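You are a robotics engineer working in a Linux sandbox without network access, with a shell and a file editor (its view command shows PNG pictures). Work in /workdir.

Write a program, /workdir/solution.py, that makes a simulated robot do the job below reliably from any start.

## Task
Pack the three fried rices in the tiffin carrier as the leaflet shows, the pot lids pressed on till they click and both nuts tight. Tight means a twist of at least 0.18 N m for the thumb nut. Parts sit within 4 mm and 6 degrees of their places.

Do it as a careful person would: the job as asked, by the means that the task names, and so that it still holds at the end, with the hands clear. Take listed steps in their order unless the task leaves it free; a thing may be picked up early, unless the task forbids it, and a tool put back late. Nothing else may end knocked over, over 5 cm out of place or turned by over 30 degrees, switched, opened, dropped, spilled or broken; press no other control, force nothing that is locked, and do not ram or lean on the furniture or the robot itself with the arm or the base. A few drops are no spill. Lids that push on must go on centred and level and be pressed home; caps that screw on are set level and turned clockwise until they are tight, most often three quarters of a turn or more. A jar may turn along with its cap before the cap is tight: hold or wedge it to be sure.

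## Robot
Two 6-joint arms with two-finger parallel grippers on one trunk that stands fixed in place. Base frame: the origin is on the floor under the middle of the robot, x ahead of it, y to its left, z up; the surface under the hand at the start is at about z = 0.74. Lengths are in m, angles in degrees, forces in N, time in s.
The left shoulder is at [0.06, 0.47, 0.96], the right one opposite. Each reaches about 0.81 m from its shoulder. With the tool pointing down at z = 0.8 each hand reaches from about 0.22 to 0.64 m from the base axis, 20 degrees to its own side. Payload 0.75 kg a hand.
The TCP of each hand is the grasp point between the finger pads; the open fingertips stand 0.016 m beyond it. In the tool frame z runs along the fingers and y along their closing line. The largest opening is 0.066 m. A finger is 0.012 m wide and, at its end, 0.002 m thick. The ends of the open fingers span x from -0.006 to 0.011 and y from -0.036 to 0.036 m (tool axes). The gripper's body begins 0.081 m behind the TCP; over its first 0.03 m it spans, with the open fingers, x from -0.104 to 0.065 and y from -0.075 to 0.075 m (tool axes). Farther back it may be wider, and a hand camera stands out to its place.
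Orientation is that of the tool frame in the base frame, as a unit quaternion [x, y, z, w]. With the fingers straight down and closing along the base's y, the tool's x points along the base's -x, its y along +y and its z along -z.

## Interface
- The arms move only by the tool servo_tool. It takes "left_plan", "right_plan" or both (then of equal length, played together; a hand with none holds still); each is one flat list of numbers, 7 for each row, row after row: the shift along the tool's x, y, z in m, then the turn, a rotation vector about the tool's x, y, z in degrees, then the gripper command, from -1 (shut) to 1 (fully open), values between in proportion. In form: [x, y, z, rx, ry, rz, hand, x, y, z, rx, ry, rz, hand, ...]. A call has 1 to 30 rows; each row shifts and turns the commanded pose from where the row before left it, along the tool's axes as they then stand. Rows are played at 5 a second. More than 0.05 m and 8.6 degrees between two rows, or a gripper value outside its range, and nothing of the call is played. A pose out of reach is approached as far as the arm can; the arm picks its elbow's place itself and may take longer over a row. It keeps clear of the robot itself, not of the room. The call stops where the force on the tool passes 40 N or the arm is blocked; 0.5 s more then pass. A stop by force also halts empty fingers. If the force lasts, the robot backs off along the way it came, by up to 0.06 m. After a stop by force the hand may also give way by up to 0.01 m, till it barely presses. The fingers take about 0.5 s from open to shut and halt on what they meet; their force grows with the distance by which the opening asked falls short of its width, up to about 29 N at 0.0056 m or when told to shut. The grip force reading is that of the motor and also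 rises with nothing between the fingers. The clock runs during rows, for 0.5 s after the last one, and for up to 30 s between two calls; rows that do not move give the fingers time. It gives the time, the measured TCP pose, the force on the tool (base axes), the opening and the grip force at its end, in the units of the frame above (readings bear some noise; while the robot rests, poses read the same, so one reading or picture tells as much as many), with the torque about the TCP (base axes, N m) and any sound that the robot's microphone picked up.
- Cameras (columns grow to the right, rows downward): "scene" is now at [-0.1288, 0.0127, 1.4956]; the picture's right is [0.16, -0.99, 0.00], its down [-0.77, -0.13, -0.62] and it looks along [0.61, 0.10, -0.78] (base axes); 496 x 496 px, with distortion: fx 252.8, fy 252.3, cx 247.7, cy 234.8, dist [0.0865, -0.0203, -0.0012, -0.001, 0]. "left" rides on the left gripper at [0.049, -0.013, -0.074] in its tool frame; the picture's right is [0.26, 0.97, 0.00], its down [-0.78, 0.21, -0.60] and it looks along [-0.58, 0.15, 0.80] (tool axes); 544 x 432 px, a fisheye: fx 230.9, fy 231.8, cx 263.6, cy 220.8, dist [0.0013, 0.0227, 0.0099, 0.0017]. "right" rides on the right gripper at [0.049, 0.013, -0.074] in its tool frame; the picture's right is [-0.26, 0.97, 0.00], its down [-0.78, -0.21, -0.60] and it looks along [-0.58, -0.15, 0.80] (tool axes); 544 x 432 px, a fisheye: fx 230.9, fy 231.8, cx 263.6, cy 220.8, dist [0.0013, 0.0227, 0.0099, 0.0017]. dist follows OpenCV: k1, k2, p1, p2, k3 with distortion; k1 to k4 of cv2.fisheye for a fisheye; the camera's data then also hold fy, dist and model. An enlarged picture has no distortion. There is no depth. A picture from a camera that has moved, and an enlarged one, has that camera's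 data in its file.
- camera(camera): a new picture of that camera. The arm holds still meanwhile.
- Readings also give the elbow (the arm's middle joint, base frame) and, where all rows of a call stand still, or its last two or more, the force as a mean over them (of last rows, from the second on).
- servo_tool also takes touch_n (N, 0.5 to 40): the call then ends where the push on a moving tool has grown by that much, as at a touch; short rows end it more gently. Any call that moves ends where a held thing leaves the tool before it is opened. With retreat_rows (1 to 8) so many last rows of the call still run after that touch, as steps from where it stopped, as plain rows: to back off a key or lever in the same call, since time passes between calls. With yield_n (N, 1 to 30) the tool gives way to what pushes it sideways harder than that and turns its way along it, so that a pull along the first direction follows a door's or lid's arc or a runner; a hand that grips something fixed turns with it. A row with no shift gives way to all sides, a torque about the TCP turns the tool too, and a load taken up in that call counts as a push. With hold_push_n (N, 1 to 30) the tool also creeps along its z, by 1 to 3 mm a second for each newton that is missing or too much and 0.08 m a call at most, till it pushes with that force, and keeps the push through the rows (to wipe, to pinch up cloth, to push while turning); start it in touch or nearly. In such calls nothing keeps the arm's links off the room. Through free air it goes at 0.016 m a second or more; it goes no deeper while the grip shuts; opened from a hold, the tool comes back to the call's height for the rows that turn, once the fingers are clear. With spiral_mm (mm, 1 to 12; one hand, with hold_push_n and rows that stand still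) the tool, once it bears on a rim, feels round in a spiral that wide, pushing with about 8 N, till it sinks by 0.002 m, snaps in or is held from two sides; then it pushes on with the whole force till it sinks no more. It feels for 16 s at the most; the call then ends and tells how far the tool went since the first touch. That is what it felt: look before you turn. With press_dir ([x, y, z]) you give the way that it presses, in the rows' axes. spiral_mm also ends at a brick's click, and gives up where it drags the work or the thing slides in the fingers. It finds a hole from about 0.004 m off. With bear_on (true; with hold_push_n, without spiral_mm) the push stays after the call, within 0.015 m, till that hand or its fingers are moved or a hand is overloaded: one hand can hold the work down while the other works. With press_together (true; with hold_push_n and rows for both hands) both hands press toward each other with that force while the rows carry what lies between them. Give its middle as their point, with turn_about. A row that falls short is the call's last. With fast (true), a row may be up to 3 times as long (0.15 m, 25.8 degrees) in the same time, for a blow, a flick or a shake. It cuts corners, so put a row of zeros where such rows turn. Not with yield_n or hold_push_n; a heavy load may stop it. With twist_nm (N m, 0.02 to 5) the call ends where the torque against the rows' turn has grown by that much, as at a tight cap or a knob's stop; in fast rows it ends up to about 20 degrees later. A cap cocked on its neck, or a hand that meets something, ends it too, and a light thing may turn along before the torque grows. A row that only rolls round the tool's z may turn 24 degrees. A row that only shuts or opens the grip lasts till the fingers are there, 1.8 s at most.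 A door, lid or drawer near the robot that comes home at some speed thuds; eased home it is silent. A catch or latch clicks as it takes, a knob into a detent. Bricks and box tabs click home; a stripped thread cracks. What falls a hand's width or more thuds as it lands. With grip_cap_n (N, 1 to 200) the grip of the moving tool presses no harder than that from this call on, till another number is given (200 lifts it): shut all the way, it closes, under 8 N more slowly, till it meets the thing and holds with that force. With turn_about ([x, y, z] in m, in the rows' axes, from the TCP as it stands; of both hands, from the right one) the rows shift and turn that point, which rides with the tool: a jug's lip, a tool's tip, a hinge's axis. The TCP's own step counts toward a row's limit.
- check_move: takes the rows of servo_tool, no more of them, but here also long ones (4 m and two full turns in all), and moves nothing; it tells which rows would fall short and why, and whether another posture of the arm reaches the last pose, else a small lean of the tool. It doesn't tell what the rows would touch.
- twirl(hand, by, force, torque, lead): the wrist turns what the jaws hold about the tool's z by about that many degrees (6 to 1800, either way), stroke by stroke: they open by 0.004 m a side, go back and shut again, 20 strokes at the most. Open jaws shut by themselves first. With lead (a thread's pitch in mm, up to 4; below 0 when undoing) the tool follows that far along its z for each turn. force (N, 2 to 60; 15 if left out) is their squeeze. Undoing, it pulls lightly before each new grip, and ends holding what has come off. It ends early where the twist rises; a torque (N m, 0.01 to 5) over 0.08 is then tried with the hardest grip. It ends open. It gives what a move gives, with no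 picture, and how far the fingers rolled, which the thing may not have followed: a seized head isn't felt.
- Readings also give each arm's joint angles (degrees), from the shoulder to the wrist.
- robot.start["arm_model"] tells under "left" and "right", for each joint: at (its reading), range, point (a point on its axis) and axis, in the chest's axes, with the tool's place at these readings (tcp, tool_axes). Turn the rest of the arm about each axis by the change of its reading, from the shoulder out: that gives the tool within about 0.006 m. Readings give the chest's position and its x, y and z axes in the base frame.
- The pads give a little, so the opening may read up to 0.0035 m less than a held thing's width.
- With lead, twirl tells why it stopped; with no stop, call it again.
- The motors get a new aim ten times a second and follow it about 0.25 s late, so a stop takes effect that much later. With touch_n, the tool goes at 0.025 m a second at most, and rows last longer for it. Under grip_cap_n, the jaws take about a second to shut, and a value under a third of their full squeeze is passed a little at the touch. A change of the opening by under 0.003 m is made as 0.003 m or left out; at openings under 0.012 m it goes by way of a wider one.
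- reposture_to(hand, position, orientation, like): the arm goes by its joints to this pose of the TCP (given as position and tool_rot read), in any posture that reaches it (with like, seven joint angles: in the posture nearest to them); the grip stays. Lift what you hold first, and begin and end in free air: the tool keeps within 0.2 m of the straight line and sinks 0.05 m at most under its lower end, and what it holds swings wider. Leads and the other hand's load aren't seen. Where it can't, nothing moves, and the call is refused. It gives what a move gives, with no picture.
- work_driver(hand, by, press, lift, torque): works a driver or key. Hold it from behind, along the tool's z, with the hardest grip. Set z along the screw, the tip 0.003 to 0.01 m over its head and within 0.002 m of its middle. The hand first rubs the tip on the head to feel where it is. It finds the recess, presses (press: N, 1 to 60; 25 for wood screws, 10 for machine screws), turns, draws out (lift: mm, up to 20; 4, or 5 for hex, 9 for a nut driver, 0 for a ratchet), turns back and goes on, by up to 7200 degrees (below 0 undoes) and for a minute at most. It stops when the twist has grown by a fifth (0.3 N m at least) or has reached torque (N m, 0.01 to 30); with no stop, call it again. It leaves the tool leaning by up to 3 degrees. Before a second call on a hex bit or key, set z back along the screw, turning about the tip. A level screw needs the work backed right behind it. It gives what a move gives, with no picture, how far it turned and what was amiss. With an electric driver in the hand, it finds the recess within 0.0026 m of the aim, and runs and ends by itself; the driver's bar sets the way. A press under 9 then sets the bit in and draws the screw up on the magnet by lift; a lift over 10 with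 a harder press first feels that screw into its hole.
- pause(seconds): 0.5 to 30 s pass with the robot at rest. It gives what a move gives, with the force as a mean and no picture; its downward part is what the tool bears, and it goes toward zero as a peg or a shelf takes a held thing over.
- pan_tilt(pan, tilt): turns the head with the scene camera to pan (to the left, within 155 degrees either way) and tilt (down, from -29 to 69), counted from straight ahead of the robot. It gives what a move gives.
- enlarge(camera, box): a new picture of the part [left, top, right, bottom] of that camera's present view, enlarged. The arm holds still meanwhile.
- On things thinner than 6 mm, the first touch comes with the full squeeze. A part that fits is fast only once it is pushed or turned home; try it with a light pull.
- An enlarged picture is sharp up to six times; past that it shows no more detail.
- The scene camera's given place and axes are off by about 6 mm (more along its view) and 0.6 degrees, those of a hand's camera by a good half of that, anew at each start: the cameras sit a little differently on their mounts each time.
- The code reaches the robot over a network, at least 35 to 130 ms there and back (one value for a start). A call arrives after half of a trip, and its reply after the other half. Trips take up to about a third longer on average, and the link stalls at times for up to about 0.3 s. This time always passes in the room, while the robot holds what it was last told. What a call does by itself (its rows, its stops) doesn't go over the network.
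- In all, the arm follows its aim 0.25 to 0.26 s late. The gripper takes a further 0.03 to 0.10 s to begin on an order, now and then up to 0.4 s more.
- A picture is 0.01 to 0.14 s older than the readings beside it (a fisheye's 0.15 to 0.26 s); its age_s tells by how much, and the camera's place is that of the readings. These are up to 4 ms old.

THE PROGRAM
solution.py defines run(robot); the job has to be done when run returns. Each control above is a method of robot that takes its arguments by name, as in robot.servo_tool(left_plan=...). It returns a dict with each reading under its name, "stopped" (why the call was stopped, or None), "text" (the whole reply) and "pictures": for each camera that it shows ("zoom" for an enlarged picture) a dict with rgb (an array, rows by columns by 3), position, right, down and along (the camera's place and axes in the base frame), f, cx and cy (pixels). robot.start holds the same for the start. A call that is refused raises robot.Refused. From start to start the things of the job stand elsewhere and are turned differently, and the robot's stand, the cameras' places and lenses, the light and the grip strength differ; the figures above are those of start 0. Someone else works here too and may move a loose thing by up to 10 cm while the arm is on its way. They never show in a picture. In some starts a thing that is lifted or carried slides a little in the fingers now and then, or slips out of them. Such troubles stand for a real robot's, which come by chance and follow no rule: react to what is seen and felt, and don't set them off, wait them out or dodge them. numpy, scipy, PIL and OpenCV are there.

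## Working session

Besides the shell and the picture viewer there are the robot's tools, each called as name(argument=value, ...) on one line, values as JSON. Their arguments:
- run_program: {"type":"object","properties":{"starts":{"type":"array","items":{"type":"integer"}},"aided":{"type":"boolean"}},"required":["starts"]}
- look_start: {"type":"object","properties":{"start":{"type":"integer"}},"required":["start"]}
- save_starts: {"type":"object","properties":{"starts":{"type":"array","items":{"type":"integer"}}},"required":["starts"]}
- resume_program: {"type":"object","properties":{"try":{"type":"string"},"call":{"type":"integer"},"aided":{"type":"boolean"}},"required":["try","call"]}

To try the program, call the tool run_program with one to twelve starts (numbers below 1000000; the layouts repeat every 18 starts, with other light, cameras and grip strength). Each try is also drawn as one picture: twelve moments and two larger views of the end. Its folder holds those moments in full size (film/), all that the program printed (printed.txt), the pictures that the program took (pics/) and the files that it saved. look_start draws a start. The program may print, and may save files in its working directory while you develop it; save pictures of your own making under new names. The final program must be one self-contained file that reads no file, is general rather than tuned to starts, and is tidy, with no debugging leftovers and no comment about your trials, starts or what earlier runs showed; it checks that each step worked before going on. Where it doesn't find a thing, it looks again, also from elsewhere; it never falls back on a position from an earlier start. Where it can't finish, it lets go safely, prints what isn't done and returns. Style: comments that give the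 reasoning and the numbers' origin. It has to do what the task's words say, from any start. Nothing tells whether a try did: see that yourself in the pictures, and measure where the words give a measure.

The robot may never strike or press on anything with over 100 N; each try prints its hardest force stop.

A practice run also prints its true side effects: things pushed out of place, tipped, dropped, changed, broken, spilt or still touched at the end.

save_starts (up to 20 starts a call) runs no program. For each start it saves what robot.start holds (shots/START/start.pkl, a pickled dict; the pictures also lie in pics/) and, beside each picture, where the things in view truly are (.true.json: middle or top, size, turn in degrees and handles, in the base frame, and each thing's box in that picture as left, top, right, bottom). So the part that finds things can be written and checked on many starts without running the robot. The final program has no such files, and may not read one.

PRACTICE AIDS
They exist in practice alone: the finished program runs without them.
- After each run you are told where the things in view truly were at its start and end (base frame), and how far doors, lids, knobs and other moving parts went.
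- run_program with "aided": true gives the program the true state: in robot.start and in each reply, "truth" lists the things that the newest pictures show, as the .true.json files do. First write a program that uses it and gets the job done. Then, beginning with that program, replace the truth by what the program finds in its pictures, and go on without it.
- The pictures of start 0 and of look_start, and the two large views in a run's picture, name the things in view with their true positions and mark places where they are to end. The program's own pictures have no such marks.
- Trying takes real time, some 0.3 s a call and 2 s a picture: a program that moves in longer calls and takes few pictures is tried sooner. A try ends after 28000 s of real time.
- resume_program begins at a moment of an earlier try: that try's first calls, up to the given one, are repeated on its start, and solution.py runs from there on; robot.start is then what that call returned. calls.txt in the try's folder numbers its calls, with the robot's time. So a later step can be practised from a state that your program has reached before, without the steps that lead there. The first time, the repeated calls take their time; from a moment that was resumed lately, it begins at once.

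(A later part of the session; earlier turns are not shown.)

```bash
cd /workdir; cat runs/009_start93/log.txt | tail -4; sed -n '/FETCH thumb\|FETCH nut/,$p' runs/009_start3/log.txt | cut -c1-330
```

```text
[39] lead mean [-0.01 -0.04 -0.01  0.06  0.03 -0.16  0.06  0.09  0.37] sd [0.07 0.18 0.18 0.16 0.08 0.17 0.71 0.69 1.13]
[75] ring mean [ 0.01  0.09  0.01  0.1   0.2  -0.1  -0.39  0.83 -0.89] sd [0.09 0.21 0.19 0.08 0.17 0.17 0.87 0.6  1.66]
[114] ring2 mean [ 0.04  0.01 -0.11  0.13  0.2   0.02  0.32  0.63  0.38] sd [0.15 0.2  0.27 0.12 0.15 0.23 1.11 0.96 0.91]
[141] one mean [ 0.   -0.15 -0.14  0.11  0.18 -0.1   0.37  0.17  1.79] sd [0.07 0.13 0.22 0.11 0.21 0.19 0.61 0.57 0.67]
[71] FETCH nut [  0. -76. 175.] 0.032 [(0, array([[-0., -1.,  0.,  0.],
       [-1.,  0.,  0.,  0.],
       [-0.,  0., -1.,  0.],
       [ 0.,  0.,  0.,  1.]])), (0, array([[ 0.3, -1. , -0. , -0. ],
       [-1. , -0.3,  0. ,  0. ],
       [-0. ,  0. , -1. ,  0. ],
       [ 0. ,  0. ,  0. ,  1. ]])), (0, array([[ 0.5, -0.9, -0. , -0. ],
       [-0.9, -0.5,  0. ,  0. ],
       [-0. ,  0. , -1. ,  0. ],
       [ 0. ,  0. ,  0. ,  1. ]])), (0, array([[ 0.7, -0.7, -0. , -0. ],
       [-0.7, -0.7,  0. ,  0. ],
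       [-0. ,  0. , -1. ,  0. ],
       [ 0. ,  0. ,  0. ,  1. ]])), (0, array([[ 0.9, -0.5, -0. , -0. ],
       [-0.5, -0.9,  0. ,  0. ],
       [-0. ,  0. , -1. ,  0. ],
       [ 0. ,  0. ,  0. ,  1. ]])), (0, array([[ 1. , -0.3, -0. , -0. ],
       [-0.3, -1. ,  0. ,  0. ],
       [-0. ,  0. , -1. ,  0. ],
       [ 0. ,  0. ,  0. ,  1. ]])), (0, array([[ 1., -0., -0., -0.],
       [-0., -1.,  0.,  0.],
       [-0.,  0., -1.,  0.],
       [ 0.,  0.,  0.,  1.]])), (0, array([[ 1. ,  0.3, -0. , -0. ],
       [ 0.3, -1. , -0. , -0. ],
       [-0. ,  0. , -1. ,  0. ],
       [ 0. ,  0. ,  0. ,  1. ]])), (0, array([[ 0.9,  0.5, -0. , -0. ],
       [ 0.5, -0.9, -0. , -0. ],
       [-0. ,  0. , -1. ,  0. ],
       [ 0. ,  0. ,  0. ,  1. ]])), (0, array([[ 0.7,  0.7, -0. , -0. ],
       [ 0.7, -0.7, -0. , -0. ],
       [-0. ,  0. , -1. ,  0. ],
       [ 0. ,  0. ,  0. ,  1. ]])), (0, array([[ 0.5,  0.9, -0. , -0. ],
       [ 0.9, -0.5, -0. , -0. ],
       [-0. ,  0. , -1. ,  0. ],
       [ 0. ,  0. ,  0. ,  1. ]])), (0, array([[ 0.3,  1. , -0. , -0. ],
       [ 1. , -0.3, -0. , -0. ],
       [-0. ,  0. , -1. ,  0. ],
       [ 0. ,  0. ,  0. ,  1. ]])), (0, array([[ 0.,  1., -0., -0.],
       [ 1., -0., -0., -0.],
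       [-0.,  0., -1.,  0.],
       [ 0.,  0.,  0.,  1.]])), (0, array([[-0.3,  1. ,  0. ,  0. ],
       [ 1. ,  0.3, -0. , -0. ],
       [-0. ,  0. , -1. ,  0. ],
       [ 0. ,  0. ,  0. ,  1. ]])), (0, array([[-0.5,  0.9,  0. ,  0. ],
       [ 0.9,  0.5, -0. , -0. ],
       [-0. ,  0. , -1. ,  0. ],
       [ 0. ,  0. ,  0. ,  1. ]])), (0, array([[-0.7,  0.7,  0. ,  0. ],
       [ 0.7,  0.7, -0. , -0. ],
       [-0. ,  0. , -1. ,  0. ],
       [ 0. ,  0. ,  0. ,  1. ]])), (0, array([[-0.9,  0.5,  0. ,  0. ],
       [ 0.5,  0.9, -0. , -0. ],
       [-0. ,  0. , -1. ,  0. ],
       [ 0. ,  0. ,  0. ,  1. ]])), (0, array([[-1. ,  0.3,  0. ,  0. ],
       [ 0.3,  1. , -0. , -0. ],
       [-0. ,  0. , -1. ,  0. ],
       [ 0. ,  0. ,  0. ,  1. ]])), (0, array([[-1.,  0.,  0.,  0.],
       [ 0.,  1., -0., -0.],
       [-0.,  0., -1.,  0.],
       [ 0.,  0.,  0.,  1.]])), (0, array([[-1. , -0.3,  0. ,  0. ],
       [-0.3,  1. ,  0. ,  0. ],
       [-0. ,  0. , -1. ,  0. ],
       [ 0. ,  0. ,  0. ,  1. ]])), (0, array([[-0.9, -0.5,  0. ,  0. ],
       [-0.5,  0.9,  0. ,  0. ],
       [-0. ,  0. , -1. ,  0. ],
       [ 0. ,  0. ,  0. ,  1. ]])), (0, array([[-0.7, -0.7,  0. ,  0. ],
       [-0.7,  0.7,  0. ,  0. ],
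       [-0. ,  0. , -1. ,  0. ],
       [ 0. ,  0. ,  0. ,  1. ]])), (0, array([[-0.5, -0.9,  0. ,  0. ],
       [-0.9,  0.5,  0. ,  0. ],
       [-0. ,  0. , -1. ,  0. ],
       [ 0. ,  0. ,  0. ,  1. ]])), (0, array([[-0.3, -1. ,  0. ,  0. ],
       [-1. ,  0.3,  0. ,  0. ],
       [-0. ,  0. , -1. ,  0. ],
       [ 0. ,  0. ,  0. ,  1. ]]))] [<<run_path>.Arm object at 0x7fd6db8e8050>]
[71] GRAB right nut [ 3.   1.7 22. ]
[71]    q [ 27.  14. 139.   0.  28.  -3.] lean 0.0
[76]    m r n15 e[2.6 0.4 2. ][ 0.2 -0.2  0.2] F[ 1.7 -0.8  0.9] w42.0  
[76] L16 r sc0.66 d[-1.4 -0.1 -1.7][ 0.2 -0.3  0. ] | nut 0.50/314 [-1.7 -0.5  1.6] y-0.0 t0.0
[78]    m r n1 e[0.  0.7 0.2][0.1 0.3 0.1] F[ 1.   0.5 -2.1] w42.0  
[78] L17 r sc0.65 d[ 0.1 -0.1  0.2][-0.  -0.1  0. ] | nut 0.49/317 [0. 0. 0.] y-0.0 t0.1
[80]    m r n2 e[-0.8 -0.3 -0.3][ 0.1 -0.  -0.5] F[ 1.1  0.6 -2.5] w42.0  
[84]    m r n4 e[-1.8 -0.1 -0.4][-0.   0.2  0. ] F[ 1.5  1.4 -1.6] w25.8  
[84] L18 r sc0.75 d[ 0.1 -0.   0.1][ 0.1  0.1 -0.1] | held 0.71/62 [ 0.4  0.4 -2. ] [-0.4  2.5  0. ] @[ -99.7 -368.8   26.1] t2.9
[89]    m r n17 e[-0.5  0.8 -5.2][-1.   0.3  0.1] F[-6.9 -7.5 -5.3] w25.8  
[89] L19 r sc0.73 d[-0.5  0.2 -2.2][-0.3  0.1 -0.1] | frame 0.70/657 [ 0.3 -0.4  0. ] y-0.4 t0.1 | held 0.47/287 [-0.5  0.3 -0.1] [ 1.8  2.  -0. ] @[ -1.  -75.1 201.6] t1.0
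[92]    m r n1 e[ 0.3  0.4 -0.3][-0.1 -0.2 -0.1] F[-1.1 -1.6 -0.4] w25.8  
[92] L20 r sc0.73 d[ 0.2 -0.3 -0.2][-0.1  0.1  0.1] | frame 0.71/641 [ 0.2  0.4 -0.2] y0.0 t0.1 | held 0.48/289 [-1.   0.1  0.5] [ 0.2  3.3 -0. ] @[ -0.1 -76.6 196.3] t2.2
[92] L21 r sc0.73 d[-0.3 -0.3  0.3][-0.  0. -0.] | frame 0.71/642 [-0.1 -0.3  0. ] y-0.0 t0.1 | held 0.49/289 [-0.7  0.1  0.3] [-0.   1.9 -0. ] @[  0.1 -76.6 196.4] t2.1
[96]    m r n4 e[ 0.6 -0.2  7.2][ 0.7 -0.9 -0.1] F[-0.6 -0.6  5.1] w25.8 touch 
[96] L22 r sc0.75 d[0.  0.7 0. ][ 0.  0. -0.] | frame 0.73/646 [0.  0.  0.2] y0.0 t0.1 | held 0.50/285 [-1.2 -0.1  0.1] [-0.1  5.9  0.1] @[  0.4 -75.5 188.8] t2.9
[102]    m r n17 e[-0.2  0.1  6.8][ 0.6 -0.9  0.2] F[-2.7 -2.5  2.3] w25.8 touch 
[102] L23 r sc0.73 d[ 0.1 -0.1  0.1][ 0. -0. -0.] | frame 0.71/717 [-0.1 -0.   0.2] y0.0 t0.1 | held 0.50/282 [-1.  -0.3 -0.3] [-1.4  6.1 -0. ] @[  0.7 -75.8 188.4] t1.3
[107]    m r n15 e[-0.5 -0.  -1.1][-0.1  0.1  0.2] F[ -9.5 -13.5  -4.2] w25.8 touch 
[107] L24 r sc0.72 d[0.  0.6 0. ][-0.3  0.1  0.2] | frame 0.75/425 [ 0.1 -0.  -0. ] y0.3 t0.2 | held 0.47/284 [-1.7  0.1  0.6] [ 0.6  7.6 -0.1] @[  0.4 -74.3 182.6] t2.0
[127]    STOPPED the grip shut on nothing
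[127] TWIRL {'by': 90, 'lead': 1, 'torque': 0.25} {'stopped': 'the grip shut on nothing', 'fingers rolled': 30.0, 'strokes': 1} [-0.02, 0.14, 0.01] w 0.0 q6 123.54192690379881 93.37393646043577 moved [-0.3  1.3  8.2] 41]
chest position: [0.0001, 0.0002, 0.96]
chest axes: [[1.0, 0.0, 0.0], [0.0, 1.0, 0.0], [0.0, 0.0, 1.0]]
head pan, tilt: [2.9, 45.0]
fingers rolled: 30.0
strokes: 1
stopped: the grip shut on nothing
[127] L25 r sc0.74 d[ 0.1 -0.6  0.1][ 0.3 -0.1 -0.1] | frame 0.72/422 [ 0.7 -1.2 -0. ] y0.4 t0.2 | nut 0.52/182 [ 0.2 -1.9  0.1] y-0.0 t0.4
[127]   nut [-0.2  1.2  7.7] [  -0.2   -0.2 -120.3] [([0.392, -0.058, 0.937], -171.0, 0)]
[130]    STOPPED the jaws are shut, and hold nothing
[130] TWIRL {'by': 360, 'lead': 1, 'torque': 0.25} {'stopped': 'the jaws are shut, and hold nothing', 'fingers rolled': 0.0, 'strokes': 0} [0.01, 0.04, -0.01] w 0.0 q6 93.37393646043577 93.23385631618575 moved [0.1 0.1 0. ] position: [0.0001, 0.0002, 0.96]
chest axes: [[1.0, 0.0, 0.0], [0.0, 1.0, 0.0], [0.0, 0.0, 1.0]]
head pan, tilt: [2.9, 45.0]
fingers rolled: 0.0
strokes: 0
stopped: the jaws are shut, and hold nothing
[130] L26 r sc0.75 d[-0.1 -0.3  0. ][-0.1  0.1 -0.1] | frame 0.72/417 [-0.1  0.   0.2] y0.0 t0.1 | nut 0.52/181 [-0.  -0.2  0.2] y-0.0 t0.5
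[130]   nut [-0.2  1.3  7.9] [  -0.2   -0.4 -120.3] [([0.392, -0.058, 0.937], -171.0, 0)]
[134]    STOPPED the jaws are shut, and hold nothing
[134] TWIRL {'by': 1800, 'lead': 1, 'torque': 0.25} {'stopped': 'the jaws are shut, and hold nothing', 'fingers rolled': 0.0, 'strokes': 0} [-0.03, 0.07, 0.03] w 0.0 q6 93.23385631618575 93.2594401106237 moved [-0.  -0.  -0.1] position: [0.0001, 0.0002, 0.96]
chest axes: [[1.0, 0.0, 0.0], [0.0, 1.0, 0.0], [0.0, 0.0, 1.0]]
head pan, tilt: [2.9, 45.0]
fingers rolled: 0.0
strokes: 0
stopped: the jaws are shut, and hold nothing
[134] L27 r sc0.75 d[-0.   0.   0.1][ 0.1  0.  -0. ] | frame 0.73/414 [-0.  -0.1 -0. ] y-0.0 t0.1 | nut 0.52/181 [-0.1  0.1  0.1] y-0.0 t0.3
[134]   nut [-0.3  1.6  8.1] [   0.    -0.2 -120.3] [([0.392, -0.058, 0.937], -171.0, 0)]
[137]    STOPPED the jaws are shut, and hold nothing
[137] TWIRL {'by': 1800, 'lead': 1, 'torque': 0.25} {'stopped': 'the jaws are shut, and hold nothing', 'fingers rolled': 0.0, 'strokes': 0} [0.0, 0.04, 0.01] w 0.0 q6 93.2594401106237 93.26385297557309 moved [-0.   0.1  0. ] position: [0.0001, 0.0002, 0.96]
chest axes: [[1.0, 0.0, 0.0], [0.0, 1.0, 0.0], [0.0, 0.0, 1.0]]
head pan, tilt: [2.9, 45.0]
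fingers rolled: 0.0
strokes: 0
stopped: the jaws are shut, and hold nothing
[137] L28 r sc0.74 d[ 0.  -0.1 -0. ][ 0. -0.  0.] | frame 0.73/415 [-0.   0.1  0. ] y-0.0 t0.1 | nut 0.50/181 [-0.1  0.3 -0.7] y-0.0 t3.3
[137]   nut [-0.4  1.9  7.4] [   1.     3.9 -120.3] [([0.392, -0.058, 0.937], -171.0, 0)]
[141]    STOPPED the jaws are shut, and hold nothing
[141] TWIRL {'by': 720, 'lead': 1, 'torque': 0.25} {'stopped': 'the jaws are shut, and hold nothing', 'fingers rolled': 0.0, 'strokes': 0} [-0.03, 0.03, -0.02] w 0.0 q6 93.26385297557309 93.25569809077516 moved [ 0.1  0.  -0.1] position: [0.0001, 0.0002, 0.96]
chest axes: [[1.0, 0.0, 0.0], [0.0, 1.0, 0.0], [0.0, 0.0, 1.0]]
head pan, tilt: [2.9, 45.0]
fingers rolled: 0.0
strokes: 0
stopped: the jaws are shut, and hold nothing
[141] L29 r sc0.74 d[ 0.  -0.   0.1][0. 0. 0.] | frame 0.72/415 [ 0.1 -0.  -0. ] y-0.0 t0.1 | nut 0.49/178 [0.2 0.  0.1] y0.0 t3.3
[141]   nut [-0.2  1.9  7.6] [   2.3    3.3 -120.2] [([0.392, -0.058, 0.937], -171.0, 0)]
```

```bash
cd /workdir; sed -n '/FETCH handle/,$p' runs/009_start21/log.txt | cut -c1-260 | head -90
```

```text
[62] FETCH handle [  0.   0. 171.] 0.031
[62] GRAB right handle [-0.  -2.2 46.8]
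[62]    q [ 46.  45.  73. -19.  49.  58.] lean 20.0
[66]    m r n13 e[-1.3  0.3 -3.6][-0.3  0.4 -0. ] F[-2.7 -3.   0.5] w36.0  
[66] L10 r sc0.82 d[-0.8  0.2 -2. ][-0.  -0.2 -0.1] | handle 0.84/102 [1.3 0.7 1.1] y-0.2 t0.0
[68]    m r n1 e[-1.1  0.1 -1.5][-0.1  0.2 -0. ] F[-5.2 -5.7  0.8] w36.0  
[68] L11 r sc0.83 d[-0.1 -0.   0.1][-0.1 -0.   0. ] | handle 0.84/102 [-0.2  0.1  0.5] y0.0 t0.1
[70]    m r n3 e[0.6 0.8 1. ][-0.  0.  0.] F[0.6 0.3 1. ] w36.0  
[73]    m r n4 e[ -3.7  -3.3 -15.4][-1.   1.3 -0. ] F[ 1.2  1.6 -3.8] w16.8  
[73] L12 r sc0.80 d[ 0.2 -0.1  0. ][ 0. -0.  0.] | held 0.81/96 [ 0.4 -1.2 -0.7] [-0.9  0.3 -0.2] @[ 102.  -125.1   14.8] t2.3
[79]    m r n23 e[-1.5 -0.5 -0.5][-0.4 -0.6 -0.2] F[ 3.7  4.3 -0.1] w16.8  
[79] INSERT right [  0.   0. 171.] [17] [(0, -76, 0), (0, 76, 0)]
[79] L13 r sc0.78 d[1.3 0.2 1.2][-0.1  0.1 -0.2] | frame 0.79/167 [ 0.8 -1.9  0.3] y-0.6 t0.1 | held 0.71/93 [ 0.5 -2.  -1.3] [-0.4 -0.5 -0.1] @[ -0.3   0.2 201.8] t1.3
[81]    m r n1 e[-2.4 -0.   8.2][ 0.4 -0.4  0.3] F[-5.2 -6.9 -4.7] w16.8  
[83]    m r n1 e[-0.3 -0.1  3.1][ 0.1 -0.2  0.1] F[-2.8 -4.3 -2.6] w16.8  
[85]    m r n5 e[1.  1.3 6.8][ 0.7 -0.5 -0.2] F[3.1 2.9 5.5] w16.8 touch 
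[90]    m r n17 e[-0.2  0.7 -0.5][-0.2  0.  -0.1] F[-5.4 -7.3 -4.7] w16.8 touch 
[90] L14 r sc0.79 d[0.1 0.1 0. ][0.1 0.  0.1] | frame 0.80/190 [-0.  -0.2  0.1] y0.2 t0.1 | held 0.72/96 [ 0.2 -3.   0.5] [-1.7 -0.4 -0.1] @[ -0.3   0.  182.2] t1.4
[90] LOWER right [  0.   0. 171.]
[92]    m r n4 e[0.3 0.6 5.1][ 0.4 -0.4 -0.3] F[2.6 3.3 4.3] w16.8 touch 
[92] LET_GO right
[95]    m r n3 e[-1.6 -0.6 -1.5][-0.3  0.3  0.5] F[ -8.3 -10.   -5.5] w25.7  
[95] CHECK_SEATED right handle [  0.   0. 171.]
[95] L15 r sc0.77 d[ 0.4  0.1 -0.4][-0.   0.  -0.1] | handle 0.67/95 [-0.4  0.3  0.7] y0.2 t1.0
[95] FETCH nut [  0. -76. 175.] 0.032 [(0, array([[-0., -1.,  0.,  0.],
       [-1.,  0.,  0.,  0.],
       [-0.,  0., -1.,  0.],
       [ 0.,  0.,  0.,  1.]])), (0, array([[ 0.3, -1. , -0. , -0. ],
       [-1. , -0.3,  0. ,  0. ],
       [-0. ,  0. , -1. ,  0. ],
       [ 0. ,  0. ,  0. ,  1. ]])), (0, array([[ 0.5, -0.9, -0. , -0. ],
       [-0.9, -0.5,  0. ,  0. ],
       [-0. ,  0. , -1. ,  0. ],
       [ 0. ,  0. ,  0. ,  1. ]])), (0, array([[ 0.7, -0.7, -0. , -0. ],
       [-0.7, -0.7,  0. ,  0. ],
       [-0. ,  0. , -1. ,  0. ],
       [ 0. ,  0. ,  0. ,  1. ]])), (0, array([[ 0.9, -0.5, -0. , -0. ],
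       [-0.5, -0.9,  0. ,  0. ],
       [-0. ,  0. , -1. ,  0. ],
       [ 0. ,  0. ,  0. ,  1. ]])), (0, array([[ 1. , -0.3, -0. , -0. ],
       [-0.3, -1. ,  0. ,  0. ],
       [-0. ,  0. , -1. ,  0. ],
       [ 0. ,  0. ,  0. ,  1. ]])), (0, array([[ 1., -0., -0., -0.],
       [-0., -1.,  0.,  0.],
       [-0.,  0., -1.,  0.],
       [ 0.,  0.,  0.,  1.]])), (0, array([[ 1. ,  0.3, -0. , -0. ],
       [ 0.3, -1. , -0. , -0. ],
       [-0. ,  0. , -1. ,  0. ],
       [ 0. ,  0. ,  0. ,  1. ]])), (0, array([[ 0.9,  0.5, -0. , -0. ],
       [ 0.5, -0.9, -0. , -0. ],
       [-0. ,  0. , -1. ,  0. ],
       [ 0. ,  0. ,  0. ,  1. ]])), (0, array([[ 0.7,  0.7, -0. , -0. ],
       [ 0.7, -0.7, -0. , -0. ],
       [-0. ,  0. , -1. ,  0. ],
       [ 0. ,  0. ,  0. ,  1. ]])), (0, array([[ 0.5,  0.9, -0. , -0. ],
       [ 0.9, -0.5, -0. , -0. ],
       [-0. ,  0. , -1. ,  0. ],
       [ 0. ,  0. ,  0. ,  1. ]])), (0, array([[ 0.3,  1. , -0. , -0. ],
       [ 1. , -0.3, -0. , -0. ],
       [-0. ,  0. , -1. ,  0. ],
       [ 0. ,  0. ,  0. ,  1. ]])), (0, array([[ 0.,  1., -0., -0.],
       [ 1., -0., -0., -0.],
       [-0.,  0., -1.,  0.],
       [ 0.,  0.,  0.,  1.]])), (0, array([[-0.3,  1. ,  0. ,  0. ],
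       [ 1. ,  0.3, -0. , -0. ],
       [-0. ,  0. , -1. ,  0. ],
       [ 0. ,  0. ,  0. ,  1. ]])), (0, array([[-0.5,  0.9,  0. ,  0. ],
       [ 0.9,  0.5, -0. , -0. ],
       [-0. ,  0. , -1. ,  0. ],
       [ 0. ,  0. ,  0. ,  1. ]])), (0, array([[-0.7,  0.7,  0. ,  0. ],
       [ 0.7,  0.7, -0. , -0. ],
       [-0. ,  0. , -1. ,  0. ],
       [ 0. ,  0. ,  0. ,  1. ]])), (0, array([[-0.9,  0.5,  0. ,  0. ],
       [ 0.5,  0.9, -0. , -0. ],
       [-0. ,  0. , -1. ,  0. ],
       [ 0. ,  0. ,  0. ,  1. ]])), (0, array([[-1. ,  0.3,  0. ,  0. ],
       [ 0.3,  1. , -0. , -0. ],
       [-0. ,  0. , -1. ,  0. ],
       [ 0. ,  0. ,  0. ,  1. ]])), (0, array([[-1.,  0.,  0.,  0.],
       [ 0.,  1., -0., -0.],
       [-0.,  0., -1.,  0.],
       [ 0.,  0.,  0.,  1.]])), (0, array([[-1. , -0.3,  0. ,  0. ],
       [-0.3,  1. ,  0. ,  0. ],
       [-0. ,  0. , -1. ,  0. ],
       [ 0. ,  0. ,  0. ,  1. ]])), (0, array([[-0.9, -0.5,  0. ,  0. ],
       [-0.5,  0.9,  0. ,  0. ],
       [-0. ,  0. , -1. ,  0. ],
       [ 0. ,  0. ,  0. ,  1. ]])), (0, array([[-0.7, -0.7,  0. ,  0. ],
       [-0.7,  0.7,  0. ,  0. ],
       [-0. ,  0. , -1. ,  0. ],
```

```bash
cd /workdir; ls; wc -l src/* dev/*.py; ls runs | tail -20
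```

```text
dev
lay.py
mont.py
old
pics
runs
shots
solution.py
src
start0
tmp
    10 src/00_head.py
   105 src/10_geometry.py
   135 src/20_shapes.py
   191 src/25_parts.py
   263 src/30_vision.py
   187 src/50_arm.py
   231 src/60_cell.py
   185 src/70_handling.py
   263 src/80_job.py
    37 dev/bundle.py
    64 dev/dims.py
    30 dev/dims2.py
    58 dev/e3.py
    54 dev/e4.py
     3 dev/env.py
    40 dev/err.py
    10 dev/f1.py
    29 dev/f2.py
    35 dev/f3.py
    47 dev/f4.py
    21 dev/fake.py
    23 dev/g1.py
    72 dev/h.py
    17 dev/id1.py
     6 dev/id2.py
    17 dev/id3.py
    11 dev/id4.py
     9 dev/id5.py
     9 dev/id6.py
    17 dev/id7.py
    63 dev/kin.py
    11 dev/plot.py
    84 dev/shapes_param.py
     8 dev/t1.py
    17 dev/t2.py
     8 dev/t3.py
     9 dev/t4.py
    46 dev/t5.py
    17 dev/top.py
    29 dev/util.py
    86 dev/x1.py
    48 dev/x2.py
  2605 total
004_start3
004_start8
005_start11
005_start16
005_start3
005_start8
006_start10
006_start14
006_start2
006_start6
008_start21
008_start3
008_start39
008_start57
009_start111
009_start21
009_start3
009_start39
009_start57
009_start93
```

```bash
cd /workdir; cat src/00_head.py src/10_geometry.py src/20_shapes.py src/25_parts.py
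```

```text
from collections import namedtuple
from functools import lru_cache, partial
from itertools import product

import cv2
import numpy as np
from scipy.spatial import ConvexHull
from scipy.spatial.transform import Rotation

PIXEL_ORIGIN = 0.5
# ---------------------------------------------------------------- geometry
MM = 0.001
UP = np.array([0.0, 0.0, 1.0])
rad, deg, norm = np.radians, np.degrees, np.linalg.norm


def rot_x(a):
    c, s = np.cos(a), np.sin(a)
    return np.array([[1, 0, 0], [0, c, -s], [0, s, c]])


def rot_y(a):
    c, s = np.cos(a), np.sin(a)
    return np.array([[c, 0, s], [0, 1, 0], [-s, 0, c]])


def rot_z(a):
    c, s = np.cos(a), np.sin(a)
    return np.array([[c, -s, 0], [s, c, 0], [0, 0, 1]])


def rot(vector):
    """Rotation matrix of a rotation vector."""
    return cv2.Rodrigues(np.array(vector, float))[0]


def rotvec(R):
    return Rotation.from_matrix(R).as_rotvec()


def pose(p=(0, 0, 0), R=None):
    T = np.eye(4)
    T[:3, 3] = p
    if R is not None:
        T[:3, :3] = R
    return T


def inv(T):
    return pose(-T[:3, :3].T @ T[:3, 3], T[:3, :3].T)


def apply(T, points):
    return np.asarray(points, float) @ T[:3, :3].T + T[:3, 3]


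def shifted(T, shift):
    return pose(T[:3, 3] + shift, T[:3, :3])


def twisted(T, twist, centre=None):
    """T moved by a twist (shift, rotation vector about centre), in base axes."""
    centre = T[:3, 3] if centre is None else centre
    R = rot(twist[3:])
    return pose(centre + twist[:3] + R @ (T[:3, 3] - centre), R @ T[:3, :3])


def twist_to(A, B):
    """The twist about A's origin that takes pose A to pose B."""
    return np.r_[B[:3, 3] - A[:3, 3], rotvec(B[:3, :3] @ A[:3, :3].T)]


def unit(v):
    v = np.asarray(v, float)
    return v / np.maximum(norm(v, axis=-1, keepdims=True), 1e-12)


def cross(a, b):
    """np.cross without its overhead."""
    return np.stack([a[..., 1] * b[..., 2] - a[..., 2] * b[..., 1],
                     a[..., 2] * b[..., 0] - a[..., 0] * b[..., 2],
                     a[..., 0] * b[..., 1] - a[..., 1] * b[..., 0]], -1)


def align(a, b):
    """The smallest rotation that takes direction a to direction b."""
    axis = cross(a, b)
    return rot(unit(axis) * np.arctan2(norm(axis), a @ b))


def yaw_of(T):
    return np.arctan2(T[1, 0] - T[0, 1], T[0, 0] + T[1, 1])


def tilt_of(T):
    return np.arccos(np.clip(T[2, 2], -1, 1))


def wrap(a, period=2 * np.pi):
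    return (a + period / 2) % period - period / 2


def heading(a):
    return np.array([np.cos(a), np.sin(a), 0.0])


def raised(T, height):
    return shifted(T, UP * height)


def blend(A, B, step, turn=rad(6)):
    """Poses on the straight way from A to B, without A, at most step and turn apart."""
    twist = twist_to(A, B)
    n = int(max(norm(twist[:3]) / step, norm(twist[3:]) / turn)) + 1
    return [twisted(A, twist * k / n) for k in range(1, n + 1)]
# ---------------------------------------------------------------- shapes
class Shape:
    """A rigid thing as a few primitives in its own frame. They are given in mm and kept in m.

    It knows its edges (to find it in pictures), what it hides from a camera,
    and the distance to its solid (to keep the hands clear of it).
    """

    def __init__(self, step=1.0):
        self.step = step * MM
        self.points, self.tangents, self.cloud = np.zeros((3, 0, 3))
        self.cones, self.tubes, self.boxes, self.hulls = [], [], [], []

    def _edge(self, points, tangents):
        self.points = np.vstack([self.points, points * MM])
        self.tangents = np.vstack([self.tangents, unit(tangents)])

    def _solid(self, points):
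        self.cloud = np.vstack([self.cloud, np.array(points) * MM])
        self.low, self.high = self.cloud.min(0), self.cloud.max(0)
        self.middle, self.radius = (self.low + self.high) / 2, norm(self.high - self.low) / 2

    def line(self, *corners):
        for a, b in zip(np.array(corners, float), np.array(corners[1:], float)):
            n = max(2, int(norm(b - a) * MM / self.step))
            self._edge(a + np.outer((np.arange(n) + 0.5) / n, b - a), np.tile(b - a, (n, 1)))

    def circle(self, r, z, at=(0, 0), arc=(0, 2 * np.pi)):
        span = arc[1] - arc[0]
        n = max(int(r * MM * span / self.step), int(span * 5), 2)
        a = arc[0] + span * (np.arange(n) + 0.5) / n
        c, s = np.cos(a), np.sin(a)
        self._edge(np.c_[at[0] + r * c, at[1] + r * s, np.full(n, z)], np.c_[-s, c, 0 * a])

    def outline(self, circles, z):
        """A belt round circles (x, y, r), which are listed anticlockwise."""
        normals = []
        for (x0, y0, r0), (x1, y1, r1) in zip(circles, circles[1:] + circles[:1]):
            normals.append(np.arctan2(y1 - y0, x1 - x0) - np.arccos((r0 - r1) / np.hypot(x1 - x0, y1 - y0)))
            self.line([x0, y0, z] + r0 * heading(normals[-1]), [x1, y1, z] + r1 * heading(normals[-1]))
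        for (x, y, r), a, b in zip(circles, np.roll(normals, 1), normals):
            self.circle(r, z, (x, y), (a, a + (b - a) % (2 * np.pi)))

    def sides(self, r0, z0, r1, z1, at=(0, 0)):
        """The two outlines of an upright cone; they move with the viewpoint."""
        self.cones.append((r0 * MM, z0 * MM, r1 * MM, z1 * MM, np.array(at) * MM))

    def tube(self, r, z0, z1, at=(0, 0), bore=0.0):
        self.tubes.append((r * MM, z0 * MM, z1 * MM, np.array(at) * MM, bore * MM))
        turns = np.linspace(0, 2 * np.pi, 4 * int(r / 5 + 1), endpoint=False)
        levels = np.linspace(z0, z1, 2 + int((z1 - z0) / max(10, r)))
        self._solid([[*at, z] + r * heading(a) for a in turns for z in levels])

    def cylinder(self, r, z0, z1, at=(0, 0)):
        self.circle(r, z0, at)
        self.circle(r, z1, at)
        self.sides(r, z0, r, z1, at)
        self.tube(r, z0, z1, at)

    def box(self, xs, ys, zs):
        low, high = np.sort([xs, ys, zs]).T
        self.boxes.append((low * MM, high * MM))
        grid = np.array(list(product(*(np.linspace(a, b, min(2 + int((b - a) / 12), 14)) for a, b in zip(low, high)))))
        self._solid(grid[((grid == low) | (grid == high)).sum(1) >= 2])

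    def hull(self, corners):
        self.hulls.append(np.unique(ConvexHull(np.array(corners) * MM).equations.round(6), axis=0))
        self._solid(corners)

    def edges(self, eye):
        """Edge points and their tangents as seen from eye (own frame)."""
        P, D = [self.points], [self.tangents]
        for r0, z0, r1, z1, at in self.cones:
            v = eye[:2] - at
            r_eye = r0 + (r1 - r0) * (eye[2] - z0) / (z1 - z0)
            if norm(v) <= abs(r_eye) * 1.02:
                continue
            n = max(3, int(abs(z1 - z0) / self.step))
            for sign in (-1, 1):
                u = heading(np.arctan2(v[1], v[0]) + sign * np.arccos(r_eye / norm(v)))
                a, b = np.r_[at, z0] + r0 * u, np.r_[at, z1] + r1 * u
                P.append(a + np.outer((np.arange(n) + 0.5) / n, b - a))
                D.append(np.tile(unit(b - a), (n, 1)))
        return np.vstack(P), np.vstack(D)

    def hides(self, points, eye, slack):
        """Which sight lines from points to eye (own frame) pass through the solid,
        made smaller by slack so that a thing does not hide its own edges."""
        d = eye - points
        d[np.abs(d) < 1e-9] = 1e-9
        hidden = np.zeros(len(points), bool)

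        def slab(low, high, p, d):
            t0, t1 = (low - p) / d, (high - p) / d
            return np.maximum(np.minimum(t0, t1).max(1), 0), np.minimum(np.maximum(t0, t1).min(1), 1)

        t0, t1 = slab(self.low + min(slack, 0), self.high - min(slack, 0), points, d)
        near = np.flatnonzero(t0 < t1)
        if not len(near):
            return hidden
        p, d = points[near], d[near]
        hit = np.zeros(len(near), bool)
        for low, high in self.boxes:
            t0, t1 = slab(low + slack, high - slack, p, d)
            hit |= t0 < t1
        a = (d[:, :2] ** 2).sum(1)
        for r, z0, z1, at, bore in self.tubes:
            t0, t1 = slab(z0 + slack, z1 - slack, p[:, 2:], d[:, 2:])
            o = p[:, :2] - at
            closest = np.clip(-(o * d[:, :2]).sum(1) / a, t0, t1)
            r_at = [norm(o + t[:, None] * d[:, :2], axis=1) for t in (closest, t0, t1)]
            hit |= (t0 < t1) & (r_at[0] < r - slack) & (np.maximum(r_at[1], r_at[2]) > bore + slack)
        for planes in self.hulls:
            rate = d @ planes[:, :3].T
            t = -(p @ planes[:, :3].T + planes[:, 3] + slack) / np.where(rate == 0, 1e-12, rate)
            hit |= np.where(rate < 0, t, 0).max(1).clip(0) < np.where(rate >= 0, t, 1).min(1).clip(max=1)
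        hidden[near] = hit
        return hidden

    def distance(self, p):
        """Signed distance from points (own frame) to the solid."""
        best = np.full(len(p), np.inf)

        def outside(gaps):
            return norm(np.maximum(gaps, 0), axis=1) + np.minimum(gaps.max(1), 0)

        for low, high in self.boxes:
            best = np.minimum(best, outside(np.maximum(low - p, p - high)))
        for r, z0, z1, at, bore in self.tubes:
            rho = np.hypot(p[:, 0] - at[0], p[:, 1] - at[1])
            side = np.maximum(rho - r, bore - rho) if bore else rho - r
            best = np.minimum(best, outside(np.c_[side, np.maximum(z0 - p[:, 2], p[:, 2] - z1)]))
        for planes in self.hulls:
            best = np.minimum(best, (p @ planes[:, :3].T + planes[:, 3]).max(1))
        return best
# ---------------------------------------------------------------- the parts
# All sizes are in mm, measured from close-up pictures. A part's origin is the middle of its underside.
ROD = 76        # the rods, and the holes for them, lie this far from the carrier's axis
BOTH = (-1, 1)


def make_tier():
    s = Shape()
    s.circle(60, 49.5)
    s.circle(57.1, 49.5)
    s.circle(60, 4.3)
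    s.sides(60, 4.3, 60, 48)
    s.tube(60, 4.3, 49.5, bore=57.1)
    s.tube(59, 4.3, 26)                                 # the rice
    s.tube(55.5, 0, 4.3)                                # the foot
    s.circle(21.4, 28)                                  # the well for the pot
    s.circle(19, 28)
    for k in BOTH:                                      # the lugs
        s.line([-12, k * 62, 43], [-12, k * 84, 43])
        s.line([12, k * 62, 43], [12, k * 84, 43])
        s.line([-8, k * 89, 43], [8, k * 89, 43])
        s.circle(5.5, 43, (0, k * ROD))
        s.box((-12, 12), (k * 59, k * 89), (40, 43))
    return s


def make_pot():
    s = Shape()
    s.cylinder(18, 1.5, 34)
    s.circle(16.5, 34)
    s.tube(16.5, 0, 1.5)
    return s


def make_cap():
    s = Shape()
    s.cylinder(20.6, 0, 9.6)
    return s


def make_lid():
    s = Shape()
    s.cylinder(60, 5.5, 8.8)
    s.tube(55.5, 0, 5.5)
    s.tube(35, 8.8, 11.5)
    s.cylinder(10.3, 13.6, 29.6)                        # the knob
    return s


def make_frame():
    s = Shape()
    s.circle(60.3, 7.1)
    s.circle(56.4, 7.1)
    s.outline([(0, 0, 66.3), (0, -ROD, 15.2), (90.8, -41.5, 4), (90.8, 41.5, 4), (0, ROD, 15.2)], 3.7)
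    s.tube(66, 0, 3.7)
    for k in BOTH:
        at = (0, k * ROD)
        s.tube(15, 0, 3.7, at)
        s.cylinder(5, 4, 171, at)
        s.sides(2.9, 172, 2.9, 186, at)                 # the threaded tip
        s.circle(1.9, 188, at)
        s.tube(2.9, 171, 187.5, at)
        s.line([82 + k * 9, -39, 70], [82 + k * 9, 39, 70])
        s.line([77, k * 43, 70], [87, k * 43, 70])
    s.line([73, -39, 4], [73, 39, 4])                   # the cutlery holder
    s.box((73, 91), (-43, 43), (0, 70))
    s.circle(4.2, 70, (82, 30))
    s.circle(4.2, 70, (82, 8))
    s.line([79.4, -32.6, 70], [84.6, -32.6, 70], [84.6, -19.4, 70], [79.4, -19.4, 70], [79.4, -32.6, 70])
    return s


def make_handle():
    s = Shape()
    s.outline([(0, -78, 11), (0, 78, 11)], 3.8)
    s.box((-11, 11), (-84, 84), (0, 3.8))
    for k in BOTH:
        s.circle(3.2, 3.8, (0, k * ROD))
        s.line([-7, k * 42.4, 4], [-7, k * 42.4, 41], [7, k * 42.4, 41], [7, k * 42.4, 4])
        s.box((-7, 7), (k * 40, k * 42.4), (3.8, 41))
    s.box((-7.5, 7.5), (-40, 40), (29.5, 44.5))         # the grip
    return s


def make_nut():
    s = Shape(0.6)
    s.cylinder(13, 5.5, 14)
    s.circle(3.1, 14)
    s.cylinder(6.8, 0, 5.5)
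    return s


def make_stick():
    s = Shape()
    s.sides(2.6, 0, 3.5, 180)
    s.circle(2.6, 0)
    s.circle(3.5, 168)                                  # the brass end
    s.circle(3.5, 180)
    s.tube(2.6, 0, 90)
    s.tube(3, 90, 180)
    return s


def make_paddle():
    s = Shape()
    for k in BOTH:
        s.line([0, k * 6, 0], [0, k * 6, 105])
    s.line(*[[0, 17 * np.sin(a), 128 - 23 * np.cos(a)] for a in np.linspace(0.4, 2 * np.pi - 0.4, 24)])
    s.box((-2, 2), (-6, 6), (0, 149))
    s.box((-2, 2), (-14, 14), (116, 140))
    return s


def make_board():
    """The board with its cutlery rack. The origin is the middle of its top."""
    s = Shape(3)
    s.line([-170, -410, 0], [170, -410, 0], [170, 410, 0], [-170, 410, 0], [-170, -410, 0])
    s.line([-170, -410, -8], [-170, 410, -8])
    s.box((-170, 170), (-410, 410), (-9, 0))
    corners = [(118, -375), (152, -375), (152, -235), (118, -235), (118, -375)]
    for z in (0, 45):
        s.line(*[[x, y, z] for x, y in corners])
    for x, y in corners[:4]:
        s.line([x, y, 0], [x, y, 45])
    s.box((118, 152), (-375, -235), (0, 45))
    return s


SHAPES = {"tier": make_tier(), "pot": make_pot(), "cap": make_cap(), "lid": make_lid(), "frame": make_frame(),
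          "handle": make_handle(), "nut": make_nut(), "stick": make_stick(), "paddle": make_paddle(),
          "board": make_board()}

TIPS = np.array([3.5, 0, 16]) * MM      # the middle of the fingertips in the tool frame


@lru_cache(None)
def fingers(opening):
    """The fingers and their rail in the tool frame, at an opening in mm. They are
    wedges, whose inner faces part by 6 degrees each behind the tips."""
    s = Shape(0.5)
    for k in BOTH:
        def finger(*corners):
            return [[x, k * (opening / 2 + y), z] for x, y, z in corners]
        s.line(*finger((7.7, 0, 16), (-0.6, -0.1, 15.6)))
        s.line(*finger((-1.7, 0.06, 14), (-23.1, 6.08, -45)))
        s.line(*finger((8.7, 2.03, 16), (15.8, 18.05, -20)))
        s.line(*finger((1.6, 2.08, -4), (-13.3, 6.22, -45)))
        s.line(*finger((2.9, 2.15, -4), (8.3, 5.06, -32)))
        s.hull(finger((8, 0, 16), (-1, 0, 16), (8.7, 2, 16), (-1, 2, 16), (18, 5.6, -38), (19, 26, -38),
                      (-26, 7.5, -56), (-20, 26, -56), (18, 7.5, -56)))
        s.hull(finger(*[(x, y, z) for x, z in ((18, -38), (27, -45), (27, -53), (20, -60), (20, -81), (-26, -81), (-26, -56))
                        for y in ((16 - z) * 0.105, 27)]))
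    s.box((-30, 26), (-75, 75), (-95, -81))
    return s


def make_body():
    """The rest of the hand in the tool frame."""
    s = Shape()
    s.box((-30, 30), (-75, 75), (-95, -81))             # the rail
    s.box((-45, 30), (-32, 32), (-215, -95))            # motor and wrist
    s.box((-110, -45), (-22, 22), (-140, -88))          # a mount on the far side
    s.box((30, 66), (-26, 26), (-105, -72))             # the hand camera
    return s


BODY = make_body()


class Thing:
    """A shape at a pose in the base frame."""

    def __init__(self, kind, T, shape=None, colour=None):
        self.kind, self.T, self.colour = kind, T, colour
        self.shape = shape or SHAPES[kind]
        self.level = True       # known to stand flat, so that only its place and turn are in doubt

    def __repr__(self):
        return f"{self.colour} {self.kind}" if self.colour else self.kind

    @property
    def p(self):
        return self.T[:3, 3]

    @property
    def middle(self):
        return apply(self.T, self.shape.middle)

    @property
    def cloud(self):
        return apply(self.T, self.shape.cloud)
```

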